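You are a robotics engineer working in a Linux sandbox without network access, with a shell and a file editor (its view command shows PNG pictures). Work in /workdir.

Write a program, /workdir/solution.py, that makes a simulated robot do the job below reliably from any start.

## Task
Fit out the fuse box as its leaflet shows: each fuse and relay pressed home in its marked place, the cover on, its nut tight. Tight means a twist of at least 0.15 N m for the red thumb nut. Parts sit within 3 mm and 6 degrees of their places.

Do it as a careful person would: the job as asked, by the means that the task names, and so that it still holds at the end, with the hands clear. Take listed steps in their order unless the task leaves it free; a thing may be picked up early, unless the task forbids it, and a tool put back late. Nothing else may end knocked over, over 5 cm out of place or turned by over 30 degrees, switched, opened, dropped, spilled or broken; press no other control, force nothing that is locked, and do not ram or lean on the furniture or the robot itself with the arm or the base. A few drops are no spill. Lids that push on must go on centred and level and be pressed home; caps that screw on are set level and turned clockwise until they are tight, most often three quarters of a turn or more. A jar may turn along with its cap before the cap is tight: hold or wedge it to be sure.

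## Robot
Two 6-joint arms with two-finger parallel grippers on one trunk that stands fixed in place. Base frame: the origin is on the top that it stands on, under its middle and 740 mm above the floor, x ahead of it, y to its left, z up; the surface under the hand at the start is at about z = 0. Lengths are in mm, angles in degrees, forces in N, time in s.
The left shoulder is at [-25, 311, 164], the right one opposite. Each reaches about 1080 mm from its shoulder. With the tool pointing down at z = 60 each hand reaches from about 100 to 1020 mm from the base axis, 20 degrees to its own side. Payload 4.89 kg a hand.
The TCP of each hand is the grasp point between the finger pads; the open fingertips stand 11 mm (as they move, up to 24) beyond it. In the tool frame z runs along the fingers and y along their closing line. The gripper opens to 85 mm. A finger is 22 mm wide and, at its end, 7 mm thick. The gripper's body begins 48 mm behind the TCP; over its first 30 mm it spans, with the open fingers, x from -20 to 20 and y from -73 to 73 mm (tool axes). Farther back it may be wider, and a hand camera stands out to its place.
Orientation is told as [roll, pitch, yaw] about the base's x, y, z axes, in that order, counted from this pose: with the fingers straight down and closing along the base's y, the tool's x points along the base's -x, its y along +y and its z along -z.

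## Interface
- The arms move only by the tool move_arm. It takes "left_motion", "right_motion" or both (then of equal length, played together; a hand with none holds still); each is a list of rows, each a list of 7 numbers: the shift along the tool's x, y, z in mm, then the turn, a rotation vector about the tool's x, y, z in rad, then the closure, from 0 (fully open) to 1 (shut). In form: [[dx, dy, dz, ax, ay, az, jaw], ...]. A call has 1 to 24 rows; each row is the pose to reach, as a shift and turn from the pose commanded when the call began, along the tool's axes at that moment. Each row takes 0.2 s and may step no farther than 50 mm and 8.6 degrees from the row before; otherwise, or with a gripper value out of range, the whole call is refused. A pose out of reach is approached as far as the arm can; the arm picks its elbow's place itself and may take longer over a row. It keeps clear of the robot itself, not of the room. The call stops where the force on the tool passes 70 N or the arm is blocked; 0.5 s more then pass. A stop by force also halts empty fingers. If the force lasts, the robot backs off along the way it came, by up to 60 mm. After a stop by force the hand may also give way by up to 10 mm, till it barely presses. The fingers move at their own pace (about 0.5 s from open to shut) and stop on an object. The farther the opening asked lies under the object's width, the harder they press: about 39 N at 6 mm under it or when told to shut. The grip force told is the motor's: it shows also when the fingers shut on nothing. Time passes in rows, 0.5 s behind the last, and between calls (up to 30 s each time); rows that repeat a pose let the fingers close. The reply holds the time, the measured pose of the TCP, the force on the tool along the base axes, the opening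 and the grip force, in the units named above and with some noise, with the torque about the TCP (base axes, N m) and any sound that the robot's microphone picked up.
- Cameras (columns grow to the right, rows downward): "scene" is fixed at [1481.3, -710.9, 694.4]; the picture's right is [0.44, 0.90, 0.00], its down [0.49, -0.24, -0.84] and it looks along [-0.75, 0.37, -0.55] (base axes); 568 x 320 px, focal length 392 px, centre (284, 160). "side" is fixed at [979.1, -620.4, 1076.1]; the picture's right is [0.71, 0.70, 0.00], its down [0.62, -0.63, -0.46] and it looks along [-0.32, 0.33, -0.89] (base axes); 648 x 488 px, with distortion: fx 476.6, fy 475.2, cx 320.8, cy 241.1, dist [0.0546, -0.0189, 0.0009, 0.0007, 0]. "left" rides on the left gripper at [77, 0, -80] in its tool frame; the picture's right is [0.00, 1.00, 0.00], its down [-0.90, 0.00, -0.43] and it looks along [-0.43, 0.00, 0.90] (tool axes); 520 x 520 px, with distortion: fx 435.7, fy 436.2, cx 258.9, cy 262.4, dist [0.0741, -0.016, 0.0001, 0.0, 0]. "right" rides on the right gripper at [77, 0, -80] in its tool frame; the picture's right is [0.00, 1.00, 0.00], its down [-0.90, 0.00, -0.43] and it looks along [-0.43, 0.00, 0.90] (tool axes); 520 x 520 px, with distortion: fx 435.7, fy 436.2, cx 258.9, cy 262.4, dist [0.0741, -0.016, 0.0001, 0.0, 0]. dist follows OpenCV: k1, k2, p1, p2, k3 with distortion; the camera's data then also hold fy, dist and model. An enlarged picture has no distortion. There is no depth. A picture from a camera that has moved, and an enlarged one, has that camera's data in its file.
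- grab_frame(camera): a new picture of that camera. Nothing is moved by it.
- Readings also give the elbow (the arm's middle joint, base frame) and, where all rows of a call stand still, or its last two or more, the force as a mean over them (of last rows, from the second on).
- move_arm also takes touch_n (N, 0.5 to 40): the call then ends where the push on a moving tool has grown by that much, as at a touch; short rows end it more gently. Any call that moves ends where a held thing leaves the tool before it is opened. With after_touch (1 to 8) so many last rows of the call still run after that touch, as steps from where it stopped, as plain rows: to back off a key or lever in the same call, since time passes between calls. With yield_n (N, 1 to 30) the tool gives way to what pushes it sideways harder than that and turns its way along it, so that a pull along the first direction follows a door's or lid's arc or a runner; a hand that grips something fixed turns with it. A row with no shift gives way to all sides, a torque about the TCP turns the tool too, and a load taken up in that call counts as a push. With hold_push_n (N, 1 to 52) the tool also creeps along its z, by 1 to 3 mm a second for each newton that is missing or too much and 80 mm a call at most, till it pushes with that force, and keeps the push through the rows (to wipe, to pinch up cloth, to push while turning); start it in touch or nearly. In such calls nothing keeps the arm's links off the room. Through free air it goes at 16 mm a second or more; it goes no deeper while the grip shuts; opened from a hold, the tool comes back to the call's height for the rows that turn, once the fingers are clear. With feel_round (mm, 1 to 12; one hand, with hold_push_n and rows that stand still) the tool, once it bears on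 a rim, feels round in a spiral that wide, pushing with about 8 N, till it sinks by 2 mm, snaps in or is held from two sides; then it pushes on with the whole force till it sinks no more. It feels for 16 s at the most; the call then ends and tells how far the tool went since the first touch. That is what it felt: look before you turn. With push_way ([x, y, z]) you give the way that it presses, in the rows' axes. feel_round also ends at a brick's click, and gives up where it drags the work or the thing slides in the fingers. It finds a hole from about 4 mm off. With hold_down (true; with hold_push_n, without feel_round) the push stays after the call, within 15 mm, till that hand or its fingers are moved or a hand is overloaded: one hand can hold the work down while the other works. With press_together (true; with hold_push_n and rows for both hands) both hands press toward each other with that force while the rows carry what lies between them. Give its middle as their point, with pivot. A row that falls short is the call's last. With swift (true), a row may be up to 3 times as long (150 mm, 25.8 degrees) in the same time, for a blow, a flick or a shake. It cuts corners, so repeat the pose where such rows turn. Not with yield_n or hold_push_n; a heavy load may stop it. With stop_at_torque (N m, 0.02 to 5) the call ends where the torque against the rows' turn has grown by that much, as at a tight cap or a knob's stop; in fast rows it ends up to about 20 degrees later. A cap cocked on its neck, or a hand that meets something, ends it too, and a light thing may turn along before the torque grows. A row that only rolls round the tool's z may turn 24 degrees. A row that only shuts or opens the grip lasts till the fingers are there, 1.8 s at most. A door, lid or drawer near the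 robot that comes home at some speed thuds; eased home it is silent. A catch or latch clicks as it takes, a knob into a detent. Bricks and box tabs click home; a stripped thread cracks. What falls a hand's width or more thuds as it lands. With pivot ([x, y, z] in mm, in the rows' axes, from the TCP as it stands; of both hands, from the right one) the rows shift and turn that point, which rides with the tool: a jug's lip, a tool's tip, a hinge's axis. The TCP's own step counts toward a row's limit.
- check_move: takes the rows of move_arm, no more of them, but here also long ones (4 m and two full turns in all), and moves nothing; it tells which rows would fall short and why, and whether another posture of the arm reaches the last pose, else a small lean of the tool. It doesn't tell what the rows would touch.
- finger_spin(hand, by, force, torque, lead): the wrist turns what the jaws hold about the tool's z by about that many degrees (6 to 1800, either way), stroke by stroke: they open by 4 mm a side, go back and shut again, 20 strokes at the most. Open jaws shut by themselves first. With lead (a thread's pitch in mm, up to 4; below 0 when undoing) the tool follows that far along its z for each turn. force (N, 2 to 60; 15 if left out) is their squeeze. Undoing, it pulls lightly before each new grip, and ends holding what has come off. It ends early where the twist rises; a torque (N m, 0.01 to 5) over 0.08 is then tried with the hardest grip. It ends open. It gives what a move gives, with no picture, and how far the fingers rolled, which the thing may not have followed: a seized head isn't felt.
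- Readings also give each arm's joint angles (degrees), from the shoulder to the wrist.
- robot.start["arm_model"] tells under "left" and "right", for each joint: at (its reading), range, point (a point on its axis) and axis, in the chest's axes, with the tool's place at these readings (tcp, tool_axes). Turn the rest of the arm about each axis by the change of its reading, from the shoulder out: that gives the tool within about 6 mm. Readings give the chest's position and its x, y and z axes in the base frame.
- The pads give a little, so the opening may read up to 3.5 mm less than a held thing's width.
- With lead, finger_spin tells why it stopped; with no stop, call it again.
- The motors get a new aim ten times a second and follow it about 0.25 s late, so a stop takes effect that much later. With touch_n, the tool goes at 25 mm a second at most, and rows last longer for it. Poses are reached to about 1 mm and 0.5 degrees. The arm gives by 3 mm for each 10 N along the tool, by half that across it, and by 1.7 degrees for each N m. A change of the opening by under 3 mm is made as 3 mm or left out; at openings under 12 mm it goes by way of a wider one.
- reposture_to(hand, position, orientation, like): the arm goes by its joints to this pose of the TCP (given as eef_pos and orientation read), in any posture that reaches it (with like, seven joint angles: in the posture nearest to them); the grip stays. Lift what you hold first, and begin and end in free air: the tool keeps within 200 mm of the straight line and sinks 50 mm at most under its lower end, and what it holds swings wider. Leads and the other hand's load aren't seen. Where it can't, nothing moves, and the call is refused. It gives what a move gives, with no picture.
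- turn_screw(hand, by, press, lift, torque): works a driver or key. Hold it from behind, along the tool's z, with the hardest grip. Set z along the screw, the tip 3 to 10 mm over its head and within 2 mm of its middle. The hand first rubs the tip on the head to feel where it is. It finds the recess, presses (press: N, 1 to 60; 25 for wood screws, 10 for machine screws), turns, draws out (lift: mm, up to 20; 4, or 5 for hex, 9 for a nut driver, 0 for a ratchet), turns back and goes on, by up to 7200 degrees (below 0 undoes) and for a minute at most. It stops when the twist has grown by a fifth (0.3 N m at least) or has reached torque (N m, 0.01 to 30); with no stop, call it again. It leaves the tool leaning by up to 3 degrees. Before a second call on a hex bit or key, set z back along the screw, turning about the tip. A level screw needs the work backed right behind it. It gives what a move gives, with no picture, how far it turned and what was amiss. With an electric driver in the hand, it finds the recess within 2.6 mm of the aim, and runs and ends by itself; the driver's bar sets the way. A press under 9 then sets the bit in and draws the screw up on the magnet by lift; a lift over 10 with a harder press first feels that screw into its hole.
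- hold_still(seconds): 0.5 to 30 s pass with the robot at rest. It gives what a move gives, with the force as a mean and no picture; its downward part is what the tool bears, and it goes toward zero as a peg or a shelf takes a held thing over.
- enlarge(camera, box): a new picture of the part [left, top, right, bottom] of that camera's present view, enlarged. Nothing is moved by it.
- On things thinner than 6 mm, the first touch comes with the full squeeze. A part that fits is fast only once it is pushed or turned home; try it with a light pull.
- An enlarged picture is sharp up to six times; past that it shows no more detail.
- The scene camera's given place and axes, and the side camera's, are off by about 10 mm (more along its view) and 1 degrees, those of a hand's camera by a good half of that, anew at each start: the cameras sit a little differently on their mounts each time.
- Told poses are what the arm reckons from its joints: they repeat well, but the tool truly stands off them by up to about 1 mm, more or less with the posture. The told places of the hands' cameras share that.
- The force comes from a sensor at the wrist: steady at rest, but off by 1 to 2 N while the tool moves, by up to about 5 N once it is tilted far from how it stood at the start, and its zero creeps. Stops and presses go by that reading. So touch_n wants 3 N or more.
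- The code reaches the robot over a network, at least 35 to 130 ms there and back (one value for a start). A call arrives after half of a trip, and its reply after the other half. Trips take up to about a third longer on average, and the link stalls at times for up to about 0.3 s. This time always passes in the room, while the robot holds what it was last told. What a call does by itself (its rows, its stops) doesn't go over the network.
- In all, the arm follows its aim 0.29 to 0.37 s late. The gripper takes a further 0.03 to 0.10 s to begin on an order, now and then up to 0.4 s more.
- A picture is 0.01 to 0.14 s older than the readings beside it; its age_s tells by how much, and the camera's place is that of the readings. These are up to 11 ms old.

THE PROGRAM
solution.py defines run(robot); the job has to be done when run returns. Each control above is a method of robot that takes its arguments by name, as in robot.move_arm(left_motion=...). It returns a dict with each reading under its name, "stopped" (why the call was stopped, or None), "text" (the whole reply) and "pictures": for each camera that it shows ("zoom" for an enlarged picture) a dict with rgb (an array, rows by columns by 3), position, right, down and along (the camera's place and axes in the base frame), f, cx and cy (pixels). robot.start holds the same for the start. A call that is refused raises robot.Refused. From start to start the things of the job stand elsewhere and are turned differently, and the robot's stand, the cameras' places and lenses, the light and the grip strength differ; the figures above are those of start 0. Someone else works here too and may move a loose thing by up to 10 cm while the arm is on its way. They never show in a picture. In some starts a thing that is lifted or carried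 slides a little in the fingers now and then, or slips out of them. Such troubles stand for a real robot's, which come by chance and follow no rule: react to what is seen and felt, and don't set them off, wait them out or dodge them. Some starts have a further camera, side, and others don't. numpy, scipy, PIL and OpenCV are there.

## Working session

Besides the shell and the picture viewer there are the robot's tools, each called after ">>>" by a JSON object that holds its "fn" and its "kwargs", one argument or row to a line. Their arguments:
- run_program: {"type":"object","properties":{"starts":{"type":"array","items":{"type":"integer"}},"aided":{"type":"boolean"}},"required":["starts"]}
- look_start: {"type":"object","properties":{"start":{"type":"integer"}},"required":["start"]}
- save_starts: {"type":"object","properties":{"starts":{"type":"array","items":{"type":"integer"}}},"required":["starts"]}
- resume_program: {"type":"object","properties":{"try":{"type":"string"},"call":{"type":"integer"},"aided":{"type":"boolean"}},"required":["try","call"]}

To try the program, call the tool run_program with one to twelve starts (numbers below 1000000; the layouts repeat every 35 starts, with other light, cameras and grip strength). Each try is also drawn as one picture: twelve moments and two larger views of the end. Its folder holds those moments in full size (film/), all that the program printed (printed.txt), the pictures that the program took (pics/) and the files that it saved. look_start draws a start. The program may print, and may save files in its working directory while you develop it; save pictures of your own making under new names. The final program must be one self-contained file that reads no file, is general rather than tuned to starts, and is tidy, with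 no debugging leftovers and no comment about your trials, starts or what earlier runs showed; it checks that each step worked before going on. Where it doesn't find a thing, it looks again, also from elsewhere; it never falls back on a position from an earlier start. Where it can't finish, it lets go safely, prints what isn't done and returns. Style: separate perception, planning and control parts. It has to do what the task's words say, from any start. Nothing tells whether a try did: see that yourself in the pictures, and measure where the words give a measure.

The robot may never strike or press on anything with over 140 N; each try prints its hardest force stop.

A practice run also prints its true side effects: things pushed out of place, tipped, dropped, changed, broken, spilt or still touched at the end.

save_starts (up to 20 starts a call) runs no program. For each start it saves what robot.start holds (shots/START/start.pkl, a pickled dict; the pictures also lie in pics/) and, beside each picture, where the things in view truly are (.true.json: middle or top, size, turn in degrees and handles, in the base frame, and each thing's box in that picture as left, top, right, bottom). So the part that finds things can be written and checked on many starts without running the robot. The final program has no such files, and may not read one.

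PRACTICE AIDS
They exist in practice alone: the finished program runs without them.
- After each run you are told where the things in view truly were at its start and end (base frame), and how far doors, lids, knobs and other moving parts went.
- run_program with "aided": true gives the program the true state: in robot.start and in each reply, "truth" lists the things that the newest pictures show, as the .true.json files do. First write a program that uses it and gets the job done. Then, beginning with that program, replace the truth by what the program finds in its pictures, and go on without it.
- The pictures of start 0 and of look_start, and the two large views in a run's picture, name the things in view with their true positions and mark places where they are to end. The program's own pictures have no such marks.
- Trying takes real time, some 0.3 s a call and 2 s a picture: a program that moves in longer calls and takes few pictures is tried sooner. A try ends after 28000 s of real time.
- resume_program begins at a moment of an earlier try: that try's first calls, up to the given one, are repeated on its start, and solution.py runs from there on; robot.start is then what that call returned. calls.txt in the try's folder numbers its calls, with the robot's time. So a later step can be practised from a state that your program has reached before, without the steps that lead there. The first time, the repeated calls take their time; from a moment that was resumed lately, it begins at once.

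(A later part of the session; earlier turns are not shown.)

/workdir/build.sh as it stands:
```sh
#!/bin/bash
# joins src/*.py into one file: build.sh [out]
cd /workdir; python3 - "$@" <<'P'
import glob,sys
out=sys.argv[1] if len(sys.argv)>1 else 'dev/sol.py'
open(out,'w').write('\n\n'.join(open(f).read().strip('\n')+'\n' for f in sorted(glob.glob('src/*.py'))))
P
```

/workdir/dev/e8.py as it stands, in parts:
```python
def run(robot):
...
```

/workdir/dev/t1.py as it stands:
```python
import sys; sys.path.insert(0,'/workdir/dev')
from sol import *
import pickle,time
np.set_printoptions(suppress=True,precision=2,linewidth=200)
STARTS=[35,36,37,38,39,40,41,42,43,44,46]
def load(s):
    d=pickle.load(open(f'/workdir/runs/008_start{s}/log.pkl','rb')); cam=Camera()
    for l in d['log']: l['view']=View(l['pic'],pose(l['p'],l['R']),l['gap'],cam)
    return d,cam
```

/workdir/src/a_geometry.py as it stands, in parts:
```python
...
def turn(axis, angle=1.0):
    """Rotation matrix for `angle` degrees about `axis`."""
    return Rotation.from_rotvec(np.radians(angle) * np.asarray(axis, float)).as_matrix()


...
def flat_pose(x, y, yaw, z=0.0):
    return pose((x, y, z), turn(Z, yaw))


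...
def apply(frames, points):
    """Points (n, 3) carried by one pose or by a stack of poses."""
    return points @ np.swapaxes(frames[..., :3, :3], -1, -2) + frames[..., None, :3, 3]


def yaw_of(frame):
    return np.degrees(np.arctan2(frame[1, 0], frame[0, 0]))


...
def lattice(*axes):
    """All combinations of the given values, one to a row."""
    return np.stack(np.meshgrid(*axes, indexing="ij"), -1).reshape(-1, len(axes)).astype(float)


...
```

```bash
cd /workdir
cat > src/b_shapes.py <<'E'
# ======================================================================
# Shapes: what is known about the things of the job and about the hand
# ======================================================================

Solid = namedtuple("Solid", "centre half stuff round")


def box(x, y, z, stuff=None):
    """A box given by its three ranges."""
    ranges = np.array([x, y, z], float)
    return Solid(ranges.mean(1), np.ptp(ranges, axis=1) / 2, stuff, False)


def drum(radius, z, stuff=None, x=0.0):
    """An upright cylinder."""
    return box((x - radius, x + radius), (-radius, radius), z, stuff)._replace(round=True)


def around(middle, size):
    return middle - size / 2, middle + size / 2


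DECK_TOP, SHOULDER_TOP, STUD_TOP, STAND_TOP = 34.0, 15.0, 93.0, 18.0
FUSE_X, FUSE_Y = 27.0 * (np.arange(6) - 2.5), -24.0
RELAY_X, RELAY_Y = (-40.0, 40.0), 22.0

Pattern = namedtuple("Pattern", "points length width direction")
BLOCK_SLOTS = Pattern(np.array([(x, FUSE_Y + dy, DECK_TOP) for x in FUSE_X for dy in (-8, 8)]
                               + [(x + dx, RELAY_Y + dy, DECK_TOP) for x in RELAY_X
                                  for dx in (-8.5, 8.5) for dy in (-8, 8)]), 9.2, 2.4, 90.0)
STAND_SLOTS = Pattern(lattice([26.5], [-100, -60, -20, 20, 60, 100], [STAND_TOP]), 27.0, 3.8, 0.0)
STAND_POCKETS = lattice([-28], [-45, 45], [STAND_TOP])
E
cat > src/c_camera.py <<'E'
# ======================================================================
# Perception: pictures, slot patterns and the camera's calibration
# ======================================================================


class Camera:
    """What is learnt about the hand camera during a run."""

    def __init__(self):
        self.error = np.zeros(6)      # its true place on the mount: shift, then turn
        self.white = np.ones(3)       # its reading of a neutral grey

    @staticmethod
    def correction(error):
        return pose(error[:3], turn(error[3:]))


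class View:
    """One picture of the hand camera, free of distortion."""

    def __init__(self, picture, tool, gap, camera):
        self.tool, self.gap, self.camera = tool, gap, camera
        self.focal = np.array([picture["f"], picture.get("fy", picture["f"])], float)
        self.centre = np.array([picture["cx"], picture["cy"]], float) - 0.5
        self.rgb = np.ascontiguousarray(picture["rgb"])
        if picture.get("dist") is not None:
            matrix = np.array([[self.focal[0], 0, self.centre[0]], [0, self.focal[1], self.centre[1]], [0, 0, 1]])
            self.rgb = cv2.undistort(self.rgb, matrix, np.array(picture["dist"], float))
        self.size = np.array(self.rgb.shape[1::-1])
        axes = Rotation.from_matrix(np.array([picture[key] for key in ("right", "down", "along")], float).T)
        self.told = pose(picture["position"], axes.as_matrix())
        self.cache = {}

    def pose(self, error=None):
        return self.told @ Camera.correction(self.camera.error if error is None else error)

    def project(self, points, error=None):
        frame = self.pose(error)
        local = (points - frame[:3, 3]) @ frame[:3, :3]
        return local[..., :2] / np.maximum(local[..., 2:], 1.0) * self.focal + self.centre

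    def on_level(self, pixels, height):
        """Where the rays through the pixels meet the level plane at that height."""
        frame = self.pose()
        rays = np.c_[(pixels - self.centre) / self.focal, np.ones(len(pixels))] @ frame[:3, :3].T
        return frame[:3, 3] + rays * (height - frame[2, 3]) / np.minimum(rays[:, 2:], -0.05)

    def scale(self, point=None):
        """Pixels per mm at a point, or at the table in the middle of the picture."""
        if point is None:
            point = self.on_level(self.size[None] / 2, 0.0)[0]
        frame = self.pose()
        return self.focal[0] / max((point - frame[:3, 3]) @ frame[:3, 2], 50.0)


def slot_marks(view, pattern):
    """Dark marks shaped like the pattern's slots: pixels, places on its level, directions."""
    grey = cv2.cvtColor(view.rgb, cv2.COLOR_RGB2GRAY).astype(np.float32)
    scale = view.scale()
    grey = cv2.GaussianBlur(grey, (0, 0), max(0.6, 0.25 * scale))
    reach = 2 * int(1.3 * pattern.width * scale + 2) + 1
    ground = cv2.morphologyEx(grey, cv2.MORPH_CLOSE, cv2.getStructuringElement(cv2.MORPH_ELLIPSE, (reach, reach)))
    dark = (ground - grey) / (ground + 4)
    count, labels, stats, _ = cv2.connectedComponentsWithStats((dark > 0.24).astype(np.uint8))
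    marks = []
    for index in range(1, count):
        left, top, width, height, area = stats[index]
        if area < 8 or min(left, top, view.size[0] - left - width, view.size[1] - top - height) < 3:
            continue
        window = np.s_[top:top + height, left:left + width]
        rows, columns = np.nonzero(labels[window] == index)
        weights = dark[window][rows, columns] - 0.2
        pixels = np.c_[columns + left, rows + top].astype(float)
        places = view.on_level(pixels, pattern.points[0, 2])[:, :2]
        variances, axes = np.linalg.eigh(np.cov(places.T, aweights=weights))
        across, along = np.sqrt(12 * np.maximum(variances, 0))
        if 0.6 < along / pattern.length < 1.3 and across < min(2 * pattern.width, 0.65 * along):
            marks.append([*np.average(pixels, 0, weights), *np.average(places, 0, weights),
                          np.degrees(np.arctan2(axes[1, 1], axes[0, 1]))])
    marks = np.array(marks).reshape(-1, 5)
    return marks[:, :2], marks[:, 2:4], marks[:, 4]


def align(model, seen):
    """The flat pose that best lays the model's points on the seen ones."""
    a, b = model[:, :2] - model[:, :2].mean(0), seen - seen.mean(0)
    yaw = np.degrees(np.arctan2(np.sum(a[:, 0] * b[:, 1] - a[:, 1] * b[:, 0]), np.sum(a * b)))
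    return flat_pose(*(seen.mean(0) - turn(Z, yaw)[:2, :2] @ model[:, :2].mean(0)), yaw)


Match = namedtuple("Match", "view frame points pixels")


def match_pattern(view, pattern, near=None):
    """The best laying of a slot pattern on a picture (within 10 mm of `near`, if given), or None."""
    pixels, places, directions = slot_marks(view, pattern)
    best = None
    for yaw in np.arange(0, 360, 2.0) if near is None else yaw_of(near) + np.arange(-4, 4.1, 2):
        fitting = np.flatnonzero(abs((directions - yaw - pattern.direction + 90) % 180 - 90) < 18)
        if len(fitting) < 3:
            continue
        origins = (places[fitting, None] - apply(flat_pose(0, 0, yaw), pattern.points)[:, :2]).reshape(-1, 2)
        tree = cKDTree(origins)
        votes = tree.query_ball_point(origins, 4.0, return_length=True)
        if near is not None:
            votes[norm(origins - near[:2, 3], axis=1) > 10] = 0
        if votes.max() >= (3 if best is None else len(best[0]) + 1):
            marks, slots = np.divmod(tree.query_ball_point(origins[votes.argmax()], 4.0), len(pattern.points))
            best = fitting[marks], slots
    if best is None:
        return None
    marks, slots = best
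    for limit in (3.5, 2.0):
        frame = align(pattern.points[slots], places[marks])
        misses, nearest = cKDTree(places).query(apply(frame, pattern.points)[:, :2])
        slots = np.flatnonzero(misses < limit)
        marks = nearest[slots]
        if len(slots) < 3:
            return None
    return Match(view, align(pattern.points[slots], places[marks]), pattern.points[slots], pixels[marks])


def calibrate(camera, groups):
    """Fits the camera's mounting error and one flat pose for each group of matches."""
    def misses(values):
        parts = [values[:3] / 30, values[3:6] / 3]
        for matches, place in zip(groups, values[6:].reshape(-1, 3)):
            frame = flat_pose(*place)
            parts += [(m.view.project(apply(frame, m.points), values[:6]) - m.pixels).ravel() / m.view.scale()
                      for m in matches]
        return np.concatenate(parts)

    start = [camera.error] + [(*matches[0].frame[:2, 3], yaw_of(matches[0].frame)) for matches in groups]
    values = least_squares(misses, np.concatenate(start), loss="soft_l1", f_scale=0.3, x_scale="jac").x
    camera.error = values[:6]
    return [flat_pose(*place) for place in values[6:].reshape(-1, 3)]
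E
./build.sh
cat > dev/t2.py <<'E'
from t1 import *
for s in STARTS:
    d,cam=load(s); t=d['truth']; t0=time.time()
    V=[l['view'] for l in d['log'][:10]]
    B=[match_pattern(v,BLOCK_SLOTS) for v in V]; S=[match_pattern(v,STAND_SLOTS) for v in V]
    print(s,[0 if m is None else len(m.points) for m in B],[0 if m is None else len(m.points) for m in S],round(time.time()-t0,1))
    B=sorted([m for m in B if m and len(m.points)>=12],key=lambda m:-len(m.points))
    b,=calibrate(cam,[B])
    r=np.concatenate([(m.view.project(apply(b,m.points))-m.pixels)/m.view.scale() for m in B])
    print('   ',cam.error,b[:2,3],round(yaw_of(b),2),t['fuse block']['centre'],t['fuse block']['yaw'],'rms',np.sqrt((r**2).mean()).round(2),[ (m.view.on_level(m.pixels,34)-apply(b,m.points)).mean(0)[:2].round(1).tolist() for m in B])
    S=[match_pattern(v,STAND_SLOTS) for v in V]
    print('   ',[(apply(m.frame,STAND_SLOTS.points).mean(0)[:2].round(1).tolist(),round(yaw_of(m.frame),1)) for m in S if m and len(m.points)>=5])
E
cd dev; python3 t2.py 2>&1 | sed 's/np.float64//g'
```

```text
35 [0, 12, 13, 19, 14, 0, 14, 12, 19, 19] [5, 6, 0, 3, 6, 6, 6, 0, 0, 0] 0.5
    [-5.82 -4.56 -6.08  0.18  0.33  0.09] [ 855.82 -237.92] 3.77 [856.0, -236.0, 47.0] 4.0 rms 25.87 [[0.1, -0.0], [0.1, 0.2], [-0.0, 0.0], [0.2, -0.0], [-0.1, -0.2], [-0.2, -0.1], [-0.1, -0.1], [-0.1, -0.4]]
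    [([674.1, -316.7], (-0.0)), ([673.8, -316.4], (-0.0)), ([673.7, -316.9], (0.1)), ([674.1, -316.5], (0.1)), ([673.4, -316.8], (-0.2))]
36 [0, 6, 13, 18, 12, 3, 16, 15, 20, 20] [4, 4, 0, 0, 4, 4, 5, 3, 0, 0] 0.5
    [ 2.17  1.1  -9.46  0.28  0.03  0.14] [ 856.8  -219.94] 1.36 [857.0, -221.0, 47.0] 1.0 rms 0.19 [[0.0, 0.0], [-0.1, 0.2], [0.1, -0.0], [0.0, 0.1], [-0.2, -0.2], [0.0, -0.1], [0.1, 0.0]]
    [([674.6, -314.5], (-0.0)), ([674.3, -314.6], (0.2)), ([674.4, -314.3], (-0.0)), ([674.1, -314.1], (-0.1))]
37 [0, 6, 11, 15, 8, 3, 11, 12, 16, 16] [4, 4, 0, 0, 4, 4, 4, 0, 0, 0] 0.4
    [  9.29   3.57 -12.18   0.38  -0.51  -0.42] [ 855.66 -224.78] -3.74 [856.0, -226.0, 47.0] -4.0 rms 36.96 [[-0.0, -0.0], [0.0, -0.0], [-0.0, 0.0], [-0.2, -0.1]]
    [([674.3, -313.6], (0.0)), ([674.0, -313.8], (0.1)), ([674.5, -313.1], (0.2)), ([674.2, -313.5], (-0.1))]
38 [0, 16, 16, 20, 20, 4, 19, 19, 20, 19] [5, 6, 0, 0, 6, 5, 6, 0, 0, 0] 0.5
    [0.62 2.89 6.27 0.29 0.49 0.42] [ 861.99 -235.81] -0.0 [860.0, -235.0, 47.0] 0.0 rms 0.17 [[0.1, 0.0], [0.0, 0.2], [0.0, -0.0], [-0.0, 0.1], [-0.1, -0.2], [-0.2, 0.1], [0.1, -0.1], [0.1, -0.1]]
    [([675.7, -315.9], (0.1)), ([676.2, -315.7], (0.0)), ([675.9, -315.7], (-0.0)), ([676.4, -315.2], (0.1)), ([675.9, -315.6], (0.0))]
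39 [3, 13, 18, 20, 18, 0, 20, 20, 20, 19] [5, 6, 0, 0, 6, 6, 6, 0, 0, 0] 0.5
    [-0.18 -1.17  3.85  0.69  0.49 -0.61] [ 860.45 -234.37] 0.07 [860.0, -235.0, 47.0] 0.0 rms 0.2 [[0.1, 0.0], [0.1, 0.2], [-0.3, -0.1], [0.1, 0.0], [-0.1, 0.1], [-0.0, -0.2], [-0.1, 0.1], [0.3, -0.1]]
    [([674.4, -314.3], (-0.0)), ([674.7, -314.5], (0.1)), ([674.6, -314.4], (0.2)), ([674.2, -314.3], (-0.0)), ([674.5, -314.4], (0.0))]
40 [0, 10, 18, 16, 12, 0, 17, 19, 20, 19] [4, 6, 0, 0, 6, 6, 6, 0, 0, 0] 0.4
    [ 4.04 -0.06  0.7  -0.4   0.07  0.21] [ 889.7 -301. ] -73.26 [890.0, -302.0, 47.0] -73.0 rms 20.94 [[-0.1, 0.1], [0.1, 0.0], [0.0, 0.1], [0.1, -0.0], [0.0, -0.0], [-0.1, -0.1], [0.6, -0.1]]
    [([673.6, -314.1], (-0.1)), ([673.9, -314.4], (0.0)), ([673.7, -314.3], (-0.1)), ([673.7, -314.1], (0.1))]
41 [0, 3, 8, 10, 9, 4, 9, 10, 9, 12] [3, 3, 0, 0, 3, 3, 3, 0, 0, 0] 0.5
    [  0.03   3.95 -14.     0.11  -0.06  -0.03] [ 856.14 -230.41] -0.46 [860.0, -235.0, 47.0] 0.0 rms 0.04 [[0.0, -0.0]]
    [([670.3, -358.7], (178.3)), ([668.6, -316.6], (-0.6)), ([667.5, -317.3], (-0.6)), ([670.2, -281.0], (-0.6)), ([676.5, -322.7], (-0.5))]
42 [0, 12, 18, 20, 15, 9, 18, 18, 20, 19] [6, 6, 0, 0, 6, 6, 5, 0, 0, 0] 0.4
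    [-0.69  4.62 -0.33 -0.15  0.76  0.65] [ 812.64 -288.91] -5.92 [813.0, -288.0, 47.0] -6.0 rms 19.93 [[-0.0, -0.0], [-0.2, -0.1], [-0.0, 0.1], [0.2, -0.1], [0.0, 0.0], [-0.0, 0.0], [0.2, 0.1], [0.2, -0.1]]
    [([623.5, -365.6], (-0.1)), ([623.2, -365.4], (0.1)), ([623.2, -365.5], (0.1)), ([623.2, -365.3], (0.1)), ([623.2, -325.6], (-0.0))]
43 [0, 16, 20, 20, 20, 4, 17, 20, 20, 19] [5, 6, 0, 0, 6, 6, 5, 0, 0, 0] 0.5
    [ 6.61 -4.33 -4.68  0.42 -0.44 -0.31] [ 863.3  -280.03] -0.66 [864.0, -282.0, 47.0] -1.0 rms 0.13 [[0.1, -0.0], [0.0, 0.1], [-0.0, 0.0], [0.1, -0.1], [-0.0, 0.0], [-0.1, -0.1], [-0.1, 0.0], [0.1, 0.0]]
    [([673.5, -363.3], (0.0)), ([673.6, -363.3], (-0.1)), ([673.3, -363.6], (-0.0)), ([673.6, -363.1], (0.0)), ([673.3, -323.2], (-0.2))]
44 [0, 13, 20, 20, 20, 4, 18, 20, 20, 19] [5, 6, 0, 0, 4, 4, 6, 0, 0, 0] 0.5
    [ 3.83  2.86  7.07  0.41  0.99 -0.4 ] [ 876.06 -241.67] -2.57 [874.0, -242.0, 47.0] -3.0 rms 0.16 [[0.1, -0.1], [0.1, 0.1], [0.2, 0.2], [-0.2, -0.0], [0.1, -0.1], [-0.2, 0.1], [-0.0, 0.0], [-0.1, -0.0]]
    [([675.6, -314.7], (-0.2)), ([675.5, -314.8], (-0.0)), ([676.0, -314.9], (-0.1)), ([675.4, -314.6], (0.0)), ([675.5, -314.9], (0.1))]
46 [0, 5, 13, 17, 12, 3, 12, 12, 19, 19] [4, 6, 0, 0, 6, 6, 6, 0, 0, 0] 0.4
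    [ 4.08  5.05 -6.21 -0.03 -0.6   0.27] [ 873.8  -235.87] -1.87 [873.0, -236.0, 47.0] -2.0 rms 28.11 [[-0.1, -0.2], [0.1, 0.0], [-0.2, 0.0], [0.2, 0.1], [0.0, -0.0], [0.0, 0.2], [0.0, -0.2]]
    [([674.9, -315.3], (0.1)), ([674.9, -315.8], (0.2)), ([675.0, -315.1], (0.2)), ([674.6, -315.3], (-0.1))]
```

```bash
cd /workdir/dev; cat > t3.py <<'E'
from t1 import *
ims=[]
for s,k in ((41,3),(41,8),(41,4),(37,8)):
    d,cam=load(s); v=d['log'][k]['view']; im=cv2.resize(v.rgb,None,fx=1.6,fy=1.6,interpolation=cv2.INTER_CUBIC)
    for P,c in ((BLOCK_SLOTS,(0,255,0)),(STAND_SLOTS,(255,0,255))):
        for u in slot_marks(v,P)[0]: cv2.circle(im,tuple(np.round(u*1.6+.3).astype(int)),9,c,1)
    ims.append(im)
cv2.imwrite('../v/t.png',np.vstack([np.hstack(ims[:2]),np.hstack(ims[2:])])[...,::-1])
E
python3 t3.py
```

```text
(no output)
```

View /workdir/v/t.png

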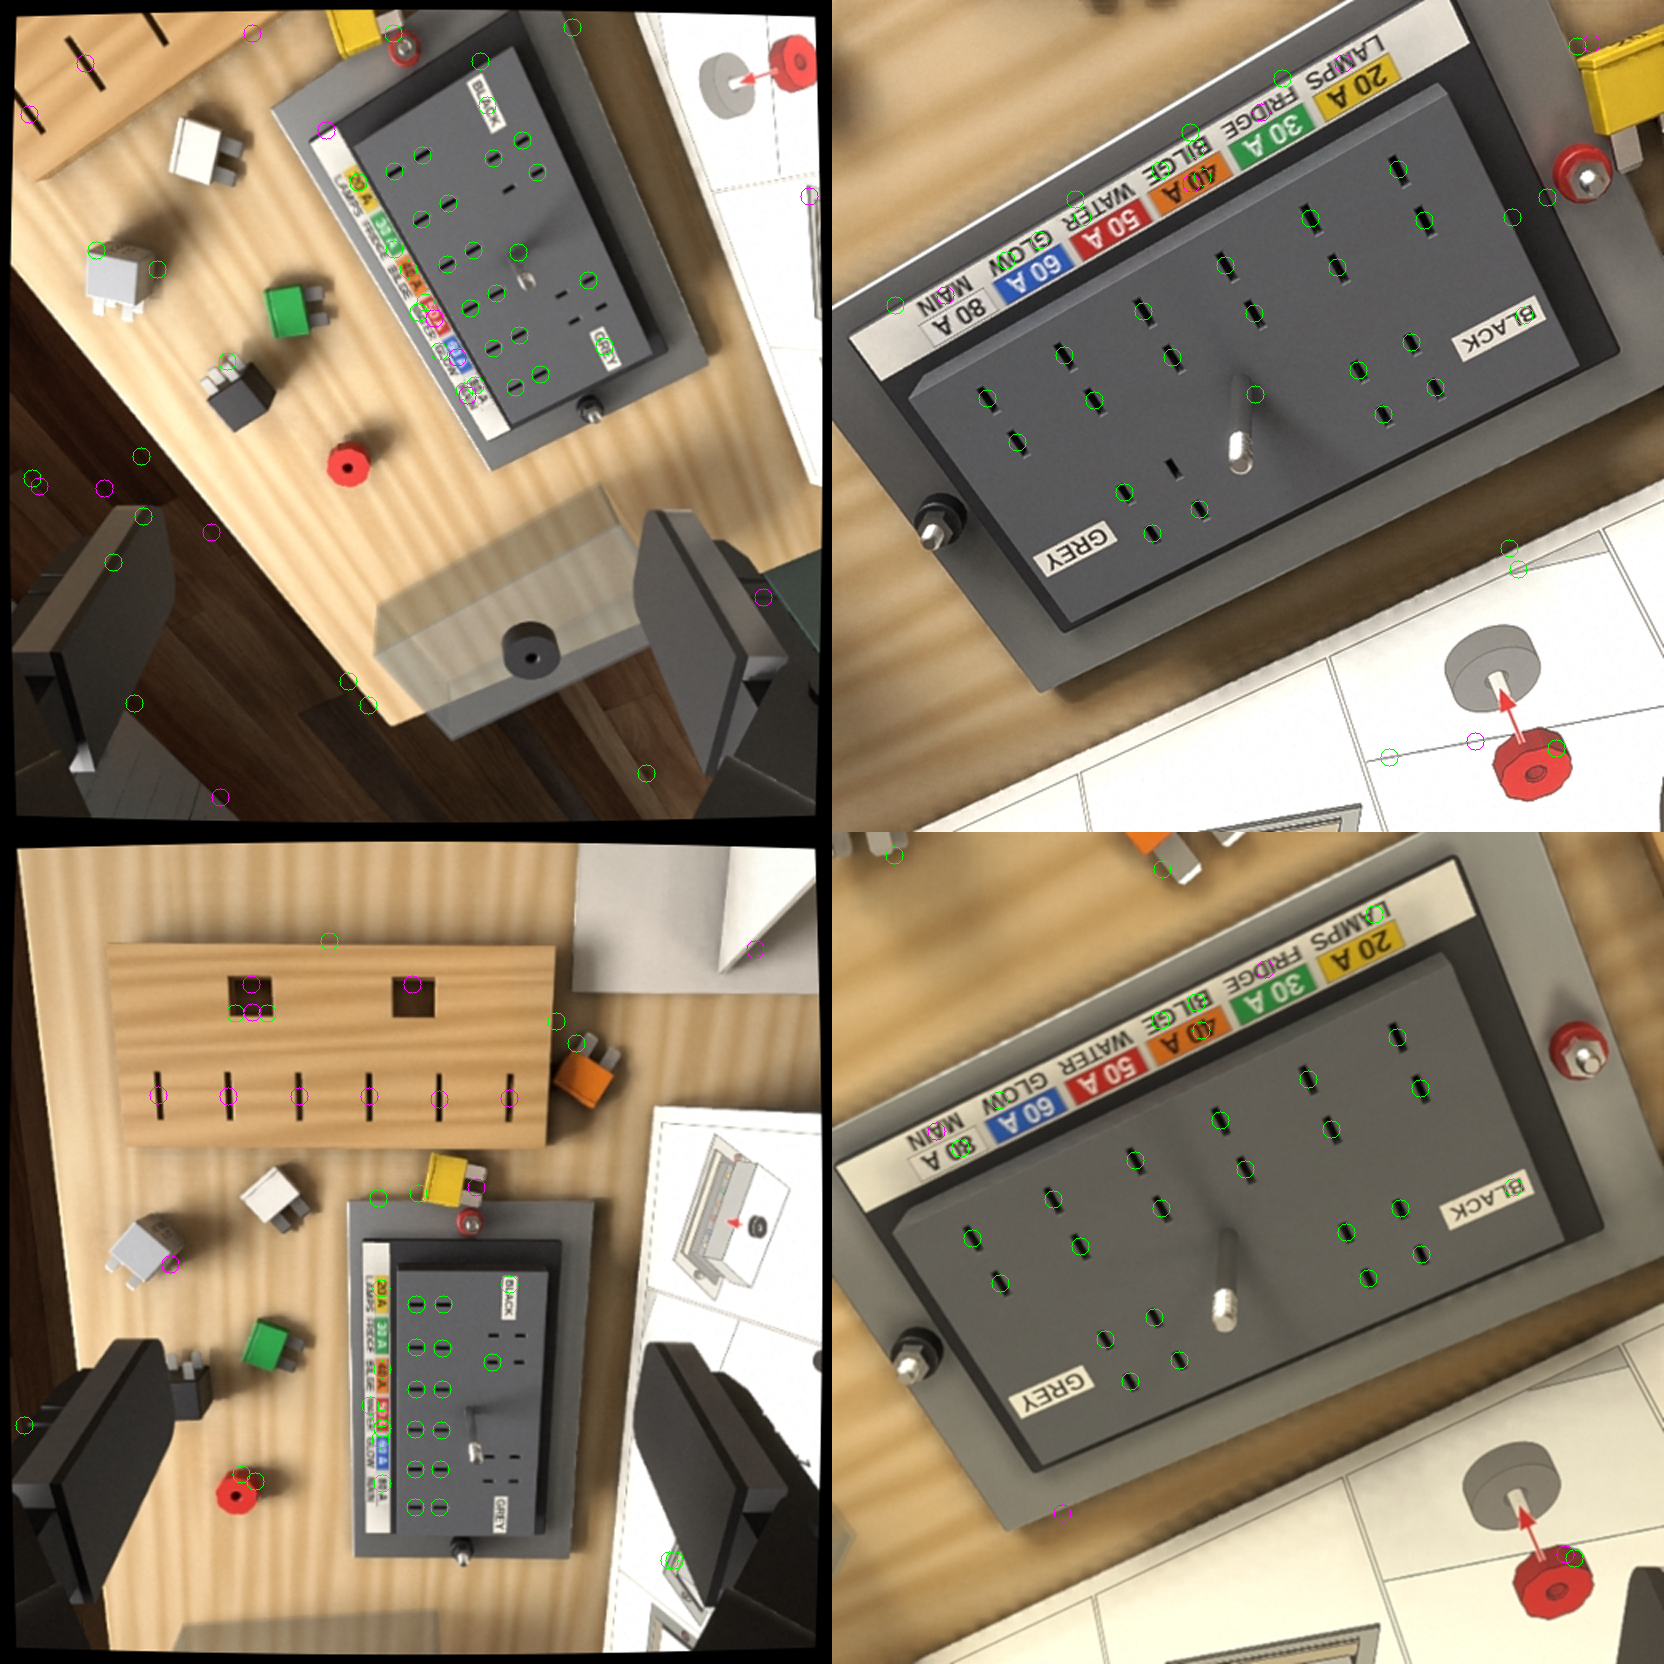

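```bash
cd /workdir; python3 - <<'E'
s=open('src/c_camera.py').read()
old=s[s.index("def align("):s.index("def calibrate(")]
new='''def align(model, seen):
    """The flat pose and the scale that best lay the model's points on the seen ones."""
    a, b = model[:, :2] @ (1, 1j), seen @ (1, 1j)
    factor = np.vdot(a - a.mean(), b - b.mean()) / norm(a - a.mean()) ** 2
    shift = b.mean() - factor * a.mean()
    return flat_pose(shift.real, shift.imag, np.angle(factor, deg=True)), abs(factor)


Match = namedtuple("Match", "view frame points pixels")


def match_pattern(view, pattern, near=None):
    """The best laying of a slot pattern on a picture (close to `near`, if given), or None."""
    pixels, places, directions = slot_marks(view, pattern)
    best = None
    for yaw in np.arange(0, 360, 2.0) if near is None else yaw_of(near) + np.array([0, -2, 2, -4, 4]):
        fitting = np.flatnonzero(abs((directions - yaw - pattern.direction + 90) % 180 - 90) < 18)
        if len(fitting) < 3:
            continue
        origins = (places[fitting, None] - apply(flat_pose(0, 0, yaw), pattern.points)[:, :2]).reshape(-1, 2)
        tree = cKDTree(origins)
        votes = tree.query_ball_point(origins, 5.0, return_length=True)
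        if near is not None:
            votes[norm(origins - near[:2, 3], axis=1) > 9] = 0
        if votes.max() >= (3 if best is None else len(best[0]) + 1):
            marks, slots = np.divmod(tree.query_ball_point(origins[votes.argmax()], 5.0), len(pattern.points))
            best = fitting[marks], slots
    if best is None or len(set(best[1])) < 3:
        return None
    marks, slots = best
    for limit in (3.5, 2.5, 1.5):
        frame, scale = align(pattern.points[slots], places[marks])
        misses, nearest = cKDTree(places).query(apply(frame, pattern.points * scale)[:, :2])
        slots = np.flatnonzero(misses < limit)
        marks = nearest[slots]
        if len(slots) < 3 or abs(scale - 1) > 0.1:
            return None
    return Match(view, frame, pattern.points[slots], pixels[marks])


def matches_near(views, pattern, frame, least):
    matches = [match_pattern(view, pattern, frame) for view in views]
    return [match for match in matches if match and len(match.points) >= least]


'''
s=s.replace(old,new).replace("0.6 < along / pattern.length","0.5 < along / pattern.length")
s=s.replace('''        if picture.get("dist") is not None:
            matrix = np.array([[self.focal[0], 0, self.centre[0]], [0, self.focal[1], self.centre[1]], [0, 0, 1]])
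            self.rgb = cv2.undistort(self.rgb, matrix, np.array(picture["dist"], float))
        self.size = np.array(self.rgb.shape[1::-1])
''','''        self.size = np.array(self.rgb.shape[1::-1])
        self.filled = np.ones(self.rgb.shape[:2], bool)
        if picture.get("dist") is not None:
            matrix = np.array([[self.focal[0], 0, self.centre[0]], [0, self.focal[1], self.centre[1]], [0, 0, 1]])
            u, v = cv2.initUndistortRectifyMap(matrix, np.array(picture["dist"], float), None, matrix,
                                               self.rgb.shape[1::-1], cv2.CV_32FC1)
            self.rgb = cv2.remap(self.rgb, u, v, cv2.INTER_LINEAR, borderMode=cv2.BORDER_REPLICATE)
            self.filled = (u >= 0) & (v >= 0) & (u <= self.size[0] - 1) & (v <= self.size[1] - 1)
''')
open('src/c_camera.py','w').write(s)
E
./build.sh; cd dev
cat >> t1.py <<'E'
def calib(d,cam):
    V=[l['view'] for l in d['log'][:10]]
    B=[match_pattern(v,BLOCK_SLOTS) for v in V]; b=max((m for m in B if m),key=lambda m:len(m.points)).frame
    b,=calibrate(cam,[[m for m in B if m and len(m.points)>=14]])
    B=matches_near(V,BLOCK_SLOTS,b,8); b,=calibrate(cam,[B])
    return b,B
COL={'large %s fuse'%c:c for c in 'yellow green orange red blue white'.split()}; COL.update({'black relay':'black','grey relay':'grey','red thumb nut':'nut','clear fuse cover':'cover'})
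E
cat > t2.py <<'E'
from t1 import *
from PIL import Image
out={}
for s in STARTS:
    d,cam=load(s); t=d['truth']; b,B=calib(d,cam)
    r=np.concatenate([(m.view.project(apply(b,m.points))-m.pixels)/m.view.scale() for m in B])
    print(s,[len(m.points) for m in B],cam.error,b[:2,3]-t['fuse block']['centre'][:2],'rms',np.sqrt((r**2).mean()).round(2))
    def samp(P,rad=3):
        c=[]
        for l in d['log']:
            v=l['view']; u=v.project(np.array([P],float))[0]
            if (u>20).all() and (u<[500,350]).all():
                k=int(rad*v.scale(np.array(P,float))); u=u.round().astype(int); c.append(np.median(v.rgb[max(u[1]-k,0):u[1]+k+1,max(0,u[0]-k):u[0]+k+1].reshape(-1,3),0))
        return np.array(c)
    o={'deck':samp(apply(b,np.array([[-15,25,34.]]))[0]),'paper':samp(apply(b,np.array([[-90,-55,15.]]))[0],2),'plate':samp(apply(b,np.array([[-113,-40,4.]]))[0]),'stand':samp(np.array(t['fuse stand']['centre'])+[0,0,9],8),'table':samp(np.array(t['fuse stand']['centre'])+[-230,-60,-9],15),'table2':samp(np.array(t['fuse stand']['centre'])+[200,-130,-9],25)}
    for k,c in COL.items():
        o[c]=samp(np.array(t[k]['centre'])+{'nut':[7,0,7],'cover':[-20,40,20]}.get(c,[0,0,5]),1.5)
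    out[s]=o
pickle.dump(out,open('col.pkl','wb'))
for k in out[35]:
    print('%7s'%k,' '.join('%3d,%3d,%3d '%tuple(np.median(out[s][k],0)) for s in STARTS))
E
python3 t2.py
```

```text
35 [16, 18, 20, 20, 20, 20, 20, 19] [-5.84 -5.09 -5.78  0.11  0.33  0.12] [-0.16 -2.06] rms 0.19
36 [8, 16, 20, 19, 19, 20, 20, 20] [ 2.13  1.23 -9.47  0.3   0.04  0.12] [-0.23  1.04] rms 0.19
37 [9, 18, 20, 19, 20, 20, 20, 19] [  7.28   1.61 -11.86   0.11  -0.22  -0.35] [-0.42  1.16] rms 0.17
38 [16, 18, 20, 20, 20, 20, 20, 19] [0.59 2.91 6.25 0.29 0.5  0.42] [ 1.99 -0.82] rms 0.17
39 [14, 18, 20, 20, 20, 20, 20, 19] [-0.18 -1.21  3.84  0.68  0.49 -0.61] [0.45 0.63] rms 0.2
40 [16, 20, 20, 20, 20, 20, 20, 19] [ 3.14  1.43  0.83 -0.17  0.2   0.25] [-0.3   0.98] rms 0.14
41 [9, 18, 20, 20, 20, 20, 20, 19] [  1.57  10.9  -11.49   0.13  -0.02  -0.48] [ 1.21 -1.24] rms 0.17
42 [20, 18, 20, 20, 12, 19, 20, 20, 19] [ 0.21  4.83 -0.22 -0.11  0.63  0.62] [-0.33 -0.9 ] rms 0.16
43 [17, 20, 20, 20, 20, 20, 20, 19] [ 6.57 -4.34 -4.69  0.42 -0.44 -0.31] [-0.7   1.97] rms 0.13
44 [14, 20, 20, 20, 20, 20, 20, 19] [ 3.83  2.84  7.06  0.41  0.99 -0.4 ] [2.06 0.33] rms 0.18
46 [10, 18, 20, 20, 19, 20, 20, 19] [ 3.62  4.39 -6.2  -0.12 -0.54  0.3 ] [0.78 0.06] rms 0.19
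   deck  78, 77, 82   98, 94, 91  101, 97, 88   83, 83, 83   91, 89, 85   99, 93, 92  103,101,102  105, 96, 79   72, 67, 62   97, 90, 85  104,101, 96 
  paper 201,198,197  200,189,171  211,198,169  190,186,172  187,179,162  221,203,185  242,235,223  231,207,162  168,152,133  222,205,181  235,225,199 
  plate 104, 99,100  136,126,116  149,142,124  120,118,109  145,140,131  162,152,142  124,117,111  153,139,112  107, 98, 88  124,114,103  136,129,114 
  stand 191,151,105  184,140, 88  192,147, 86  181,142, 89  185,145, 92  209,156, 99  234,188,123  209,153, 82  161,118, 70  202,149, 90  217,166,100 
  table 233,199,158  191,155,109  190,154,101  182,155,112  202,170,123  207,166,120  255,236,181  193,151, 90  172,135, 92  217,172,119  229,186,127 
 table2 225,192,155  194,160,115  197,155, 99  188,161,120  135,113, 81  197,158,115  254,226,175  219,171,104  157,122, 82  212,144, 95  228,188,131 
 yellow 247,206, 40  223,181, 40  230,184, 31  214,176, 22  193,156, 25  229,182, 28  230,186, 46  240,182, 27  171,129, 13  254,206, 46  255,209, 34 
  green  58,170, 86   58,154, 75   54,143, 61   34,106, 48   41,126, 54   52,145, 67   60,179, 85   62,157, 62   34,105, 43   60,160, 71   59,163, 70 
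 orange 232,131, 41  215,117, 33  229,119, 36  205,112, 28  208,118, 42  248,128, 38  205,108, 29  225,107, 28  190, 92, 21  240,136, 49  253,137, 29 
    red 217, 50, 47  199, 52, 43  184, 51, 40  184, 40, 33  179, 43, 35  215, 53, 44  255, 71, 63  217, 56, 41  173, 45, 36  212, 48, 37  235, 52, 40 
   blue  59,111,227   49, 94,179   56, 92,163   44, 88,174   52, 87,163   74,107,189   81,151,255   69,100,150   44, 75,137   58,112,209   58,109,199 
  white 234,230,231  217,206,186  220,205,174  213,209,196  183,175,158  233,216,199  254,254,245  255,233,183  205,187,165  250,241,221  255,249,228 
  black  52, 47, 47  121,115,109   53, 49, 43   44, 43, 41   54, 51, 48   55, 50, 47   65, 61, 62   61, 53, 42   30, 26, 24   51, 46, 42   52, 49, 45 
   grey 162,163,174  165,160,154  168,162,147  157,158,157  144,142,134  172,164,160  227,226,229  177,164,136  115,105, 96  181,170,161  194,190,179 
    nut 187, 44, 42  163, 88, 84  193, 54, 44  180, 45, 39  172, 42, 36  187, 42, 35  247, 72, 63  231, 61, 44  154, 33, 26  221, 56, 44  227, 59, 48 
  cover 129,119,108  159,143,119  151,134,103  129,120,101  147,134,110  147,130,107  167,155,137  166,141, 98  110, 93, 74  132,113, 89  153,137,108 
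```

```bash
cd /workdir/dev; python3 - <<'E'
import pickle,numpy as np
np.set_printoptions(suppress=True,precision=3,linewidth=200)
o=pickle.load(open('col.pkl','rb'))
for ref in ('deck','paper'):
  print(ref)
  for k in o[35]:
    C=[];L=[]
    for s in o:
        w=np.median(o[s][ref],0); c=np.median(o[s][k],0)/w; L.append(c.mean()); C.append(c[[0,2]]/c.sum())
    C=np.array(C); print('%7s'%k,np.median(C,0),C.min(0),C.max(0),np.round([min(L),np.median(L),max(L)],2))
E
python3 - <<'E'
from t1 import *
ims=[]
for s in (35,41,38,44):
    d,cam=load(s)
    for n in ('red thumb nut','grey relay','large white fuse','black relay','large yellow fuse'):
        l=[l for l in d['log'] if l['tag']==n]; ims.append(cv2.resize(l[0]['pic']['rgb'][80:440,80:440],(300,300),interpolation=cv2.INTER_AREA) if l else np.zeros((300,300,3),np.uint8))
cv2.imwrite('../v/t.png',np.vstack([np.hstack(ims[i:i+5]) for i in (0,5,10,15)])[...,::-1])
E
```

```text
deck
   deck [0.333 0.333] [0.333 0.333] [0.333 0.333] [1. 1. 1.]
  paper [0.344 0.318] [0.341 0.313] [0.348 0.32 ] [1.98 2.18 2.52]
  plate [0.341 0.321] [0.337 0.315] [0.348 0.328] [1.15 1.4  1.6 ]
  stand [0.433 0.223] [0.426 0.217] [0.439 0.229] [1.45 1.6  1.9 ]
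  table [0.404 0.253] [0.376 0.247] [0.409 0.269] [1.52 1.81 2.5 ]
 table2 [0.401 0.255] [0.384 0.228] [0.446 0.267] [1.24 1.73 2.42]
 yellow [0.503 0.076] [0.481 0.047] [0.525 0.1  ] [1.39 1.52 2.11]
  green [0.187 0.258] [0.173 0.251] [0.198 0.27 ] [0.76 0.97 1.33]
 orange [0.584 0.097] [0.542 0.075] [0.605 0.126] [1.11 1.37 1.73]
    red [0.673 0.15 ] [0.648 0.13 ] [0.713 0.164] [0.94 1.06 1.34]
   blue [0.154 0.557] [0.14  0.521] [0.189 0.572] [1.12 1.24 1.66]
  white [0.341 0.32 ] [0.328 0.315] [0.348 0.331] [1.95 2.42 2.94]
  black [0.344 0.323] [0.338 0.311] [0.358 0.33 ] [0.4  0.53 1.22]
   grey [0.332 0.333] [0.329 0.329] [0.337 0.337] [1.57 1.75 2.23]
    nut [0.668 0.153] [0.472 0.138] [0.7   0.262] [0.91 1.09 1.24]
  cover [0.369 0.289] [0.36  0.285] [0.372 0.298] [1.22 1.41 1.51]
paper
   deck [0.323 0.349] [0.319 0.347] [0.325 0.354] [0.4  0.46 0.51]
  paper [0.333 0.333] [0.333 0.333] [0.333 0.333] [1. 1. 1.]
  plate [0.332 0.338] [0.326 0.331] [0.339 0.342] [0.5  0.65 0.79]
  stand [0.422 0.236] [0.417 0.232] [0.427 0.241] [0.71 0.75 0.79]
  table [0.393 0.266] [0.367 0.261] [0.399 0.283] [0.71 0.81 0.99]
 table2 [0.39 0.27] [0.375 0.241] [0.438 0.281] [0.62 0.81 0.96]
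 yellow [0.497 0.08 ] [0.476 0.05 ] [0.518 0.106] [0.65 0.73 0.82]
  green [0.182 0.271] [0.168 0.264] [0.192 0.284] [0.34 0.45 0.53]
 orange [0.572 0.103] [0.536 0.081] [0.597 0.134] [0.48 0.63 0.68]
    red [0.659 0.163] [0.636 0.14 ] [0.702 0.174] [0.46 0.49 0.55]
   blue [0.146 0.574] [0.134 0.539] [0.178 0.589] [0.57 0.59 0.71]
  white [0.331 0.336] [0.319 0.331] [0.337 0.346] [0.98 1.11 1.23]
  black [0.333 0.339] [0.327 0.326] [0.35  0.345] [0.18 0.25 0.62]
   grey [0.321 0.35 ] [0.317 0.344] [0.327 0.353] [0.7  0.84 0.98]
    nut [0.658 0.162] [0.46  0.147] [0.69  0.277] [0.41 0.48 0.59]
  cover [0.358 0.306] [0.351 0.3  ] [0.364 0.312] [0.55 0.64 0.75]
```

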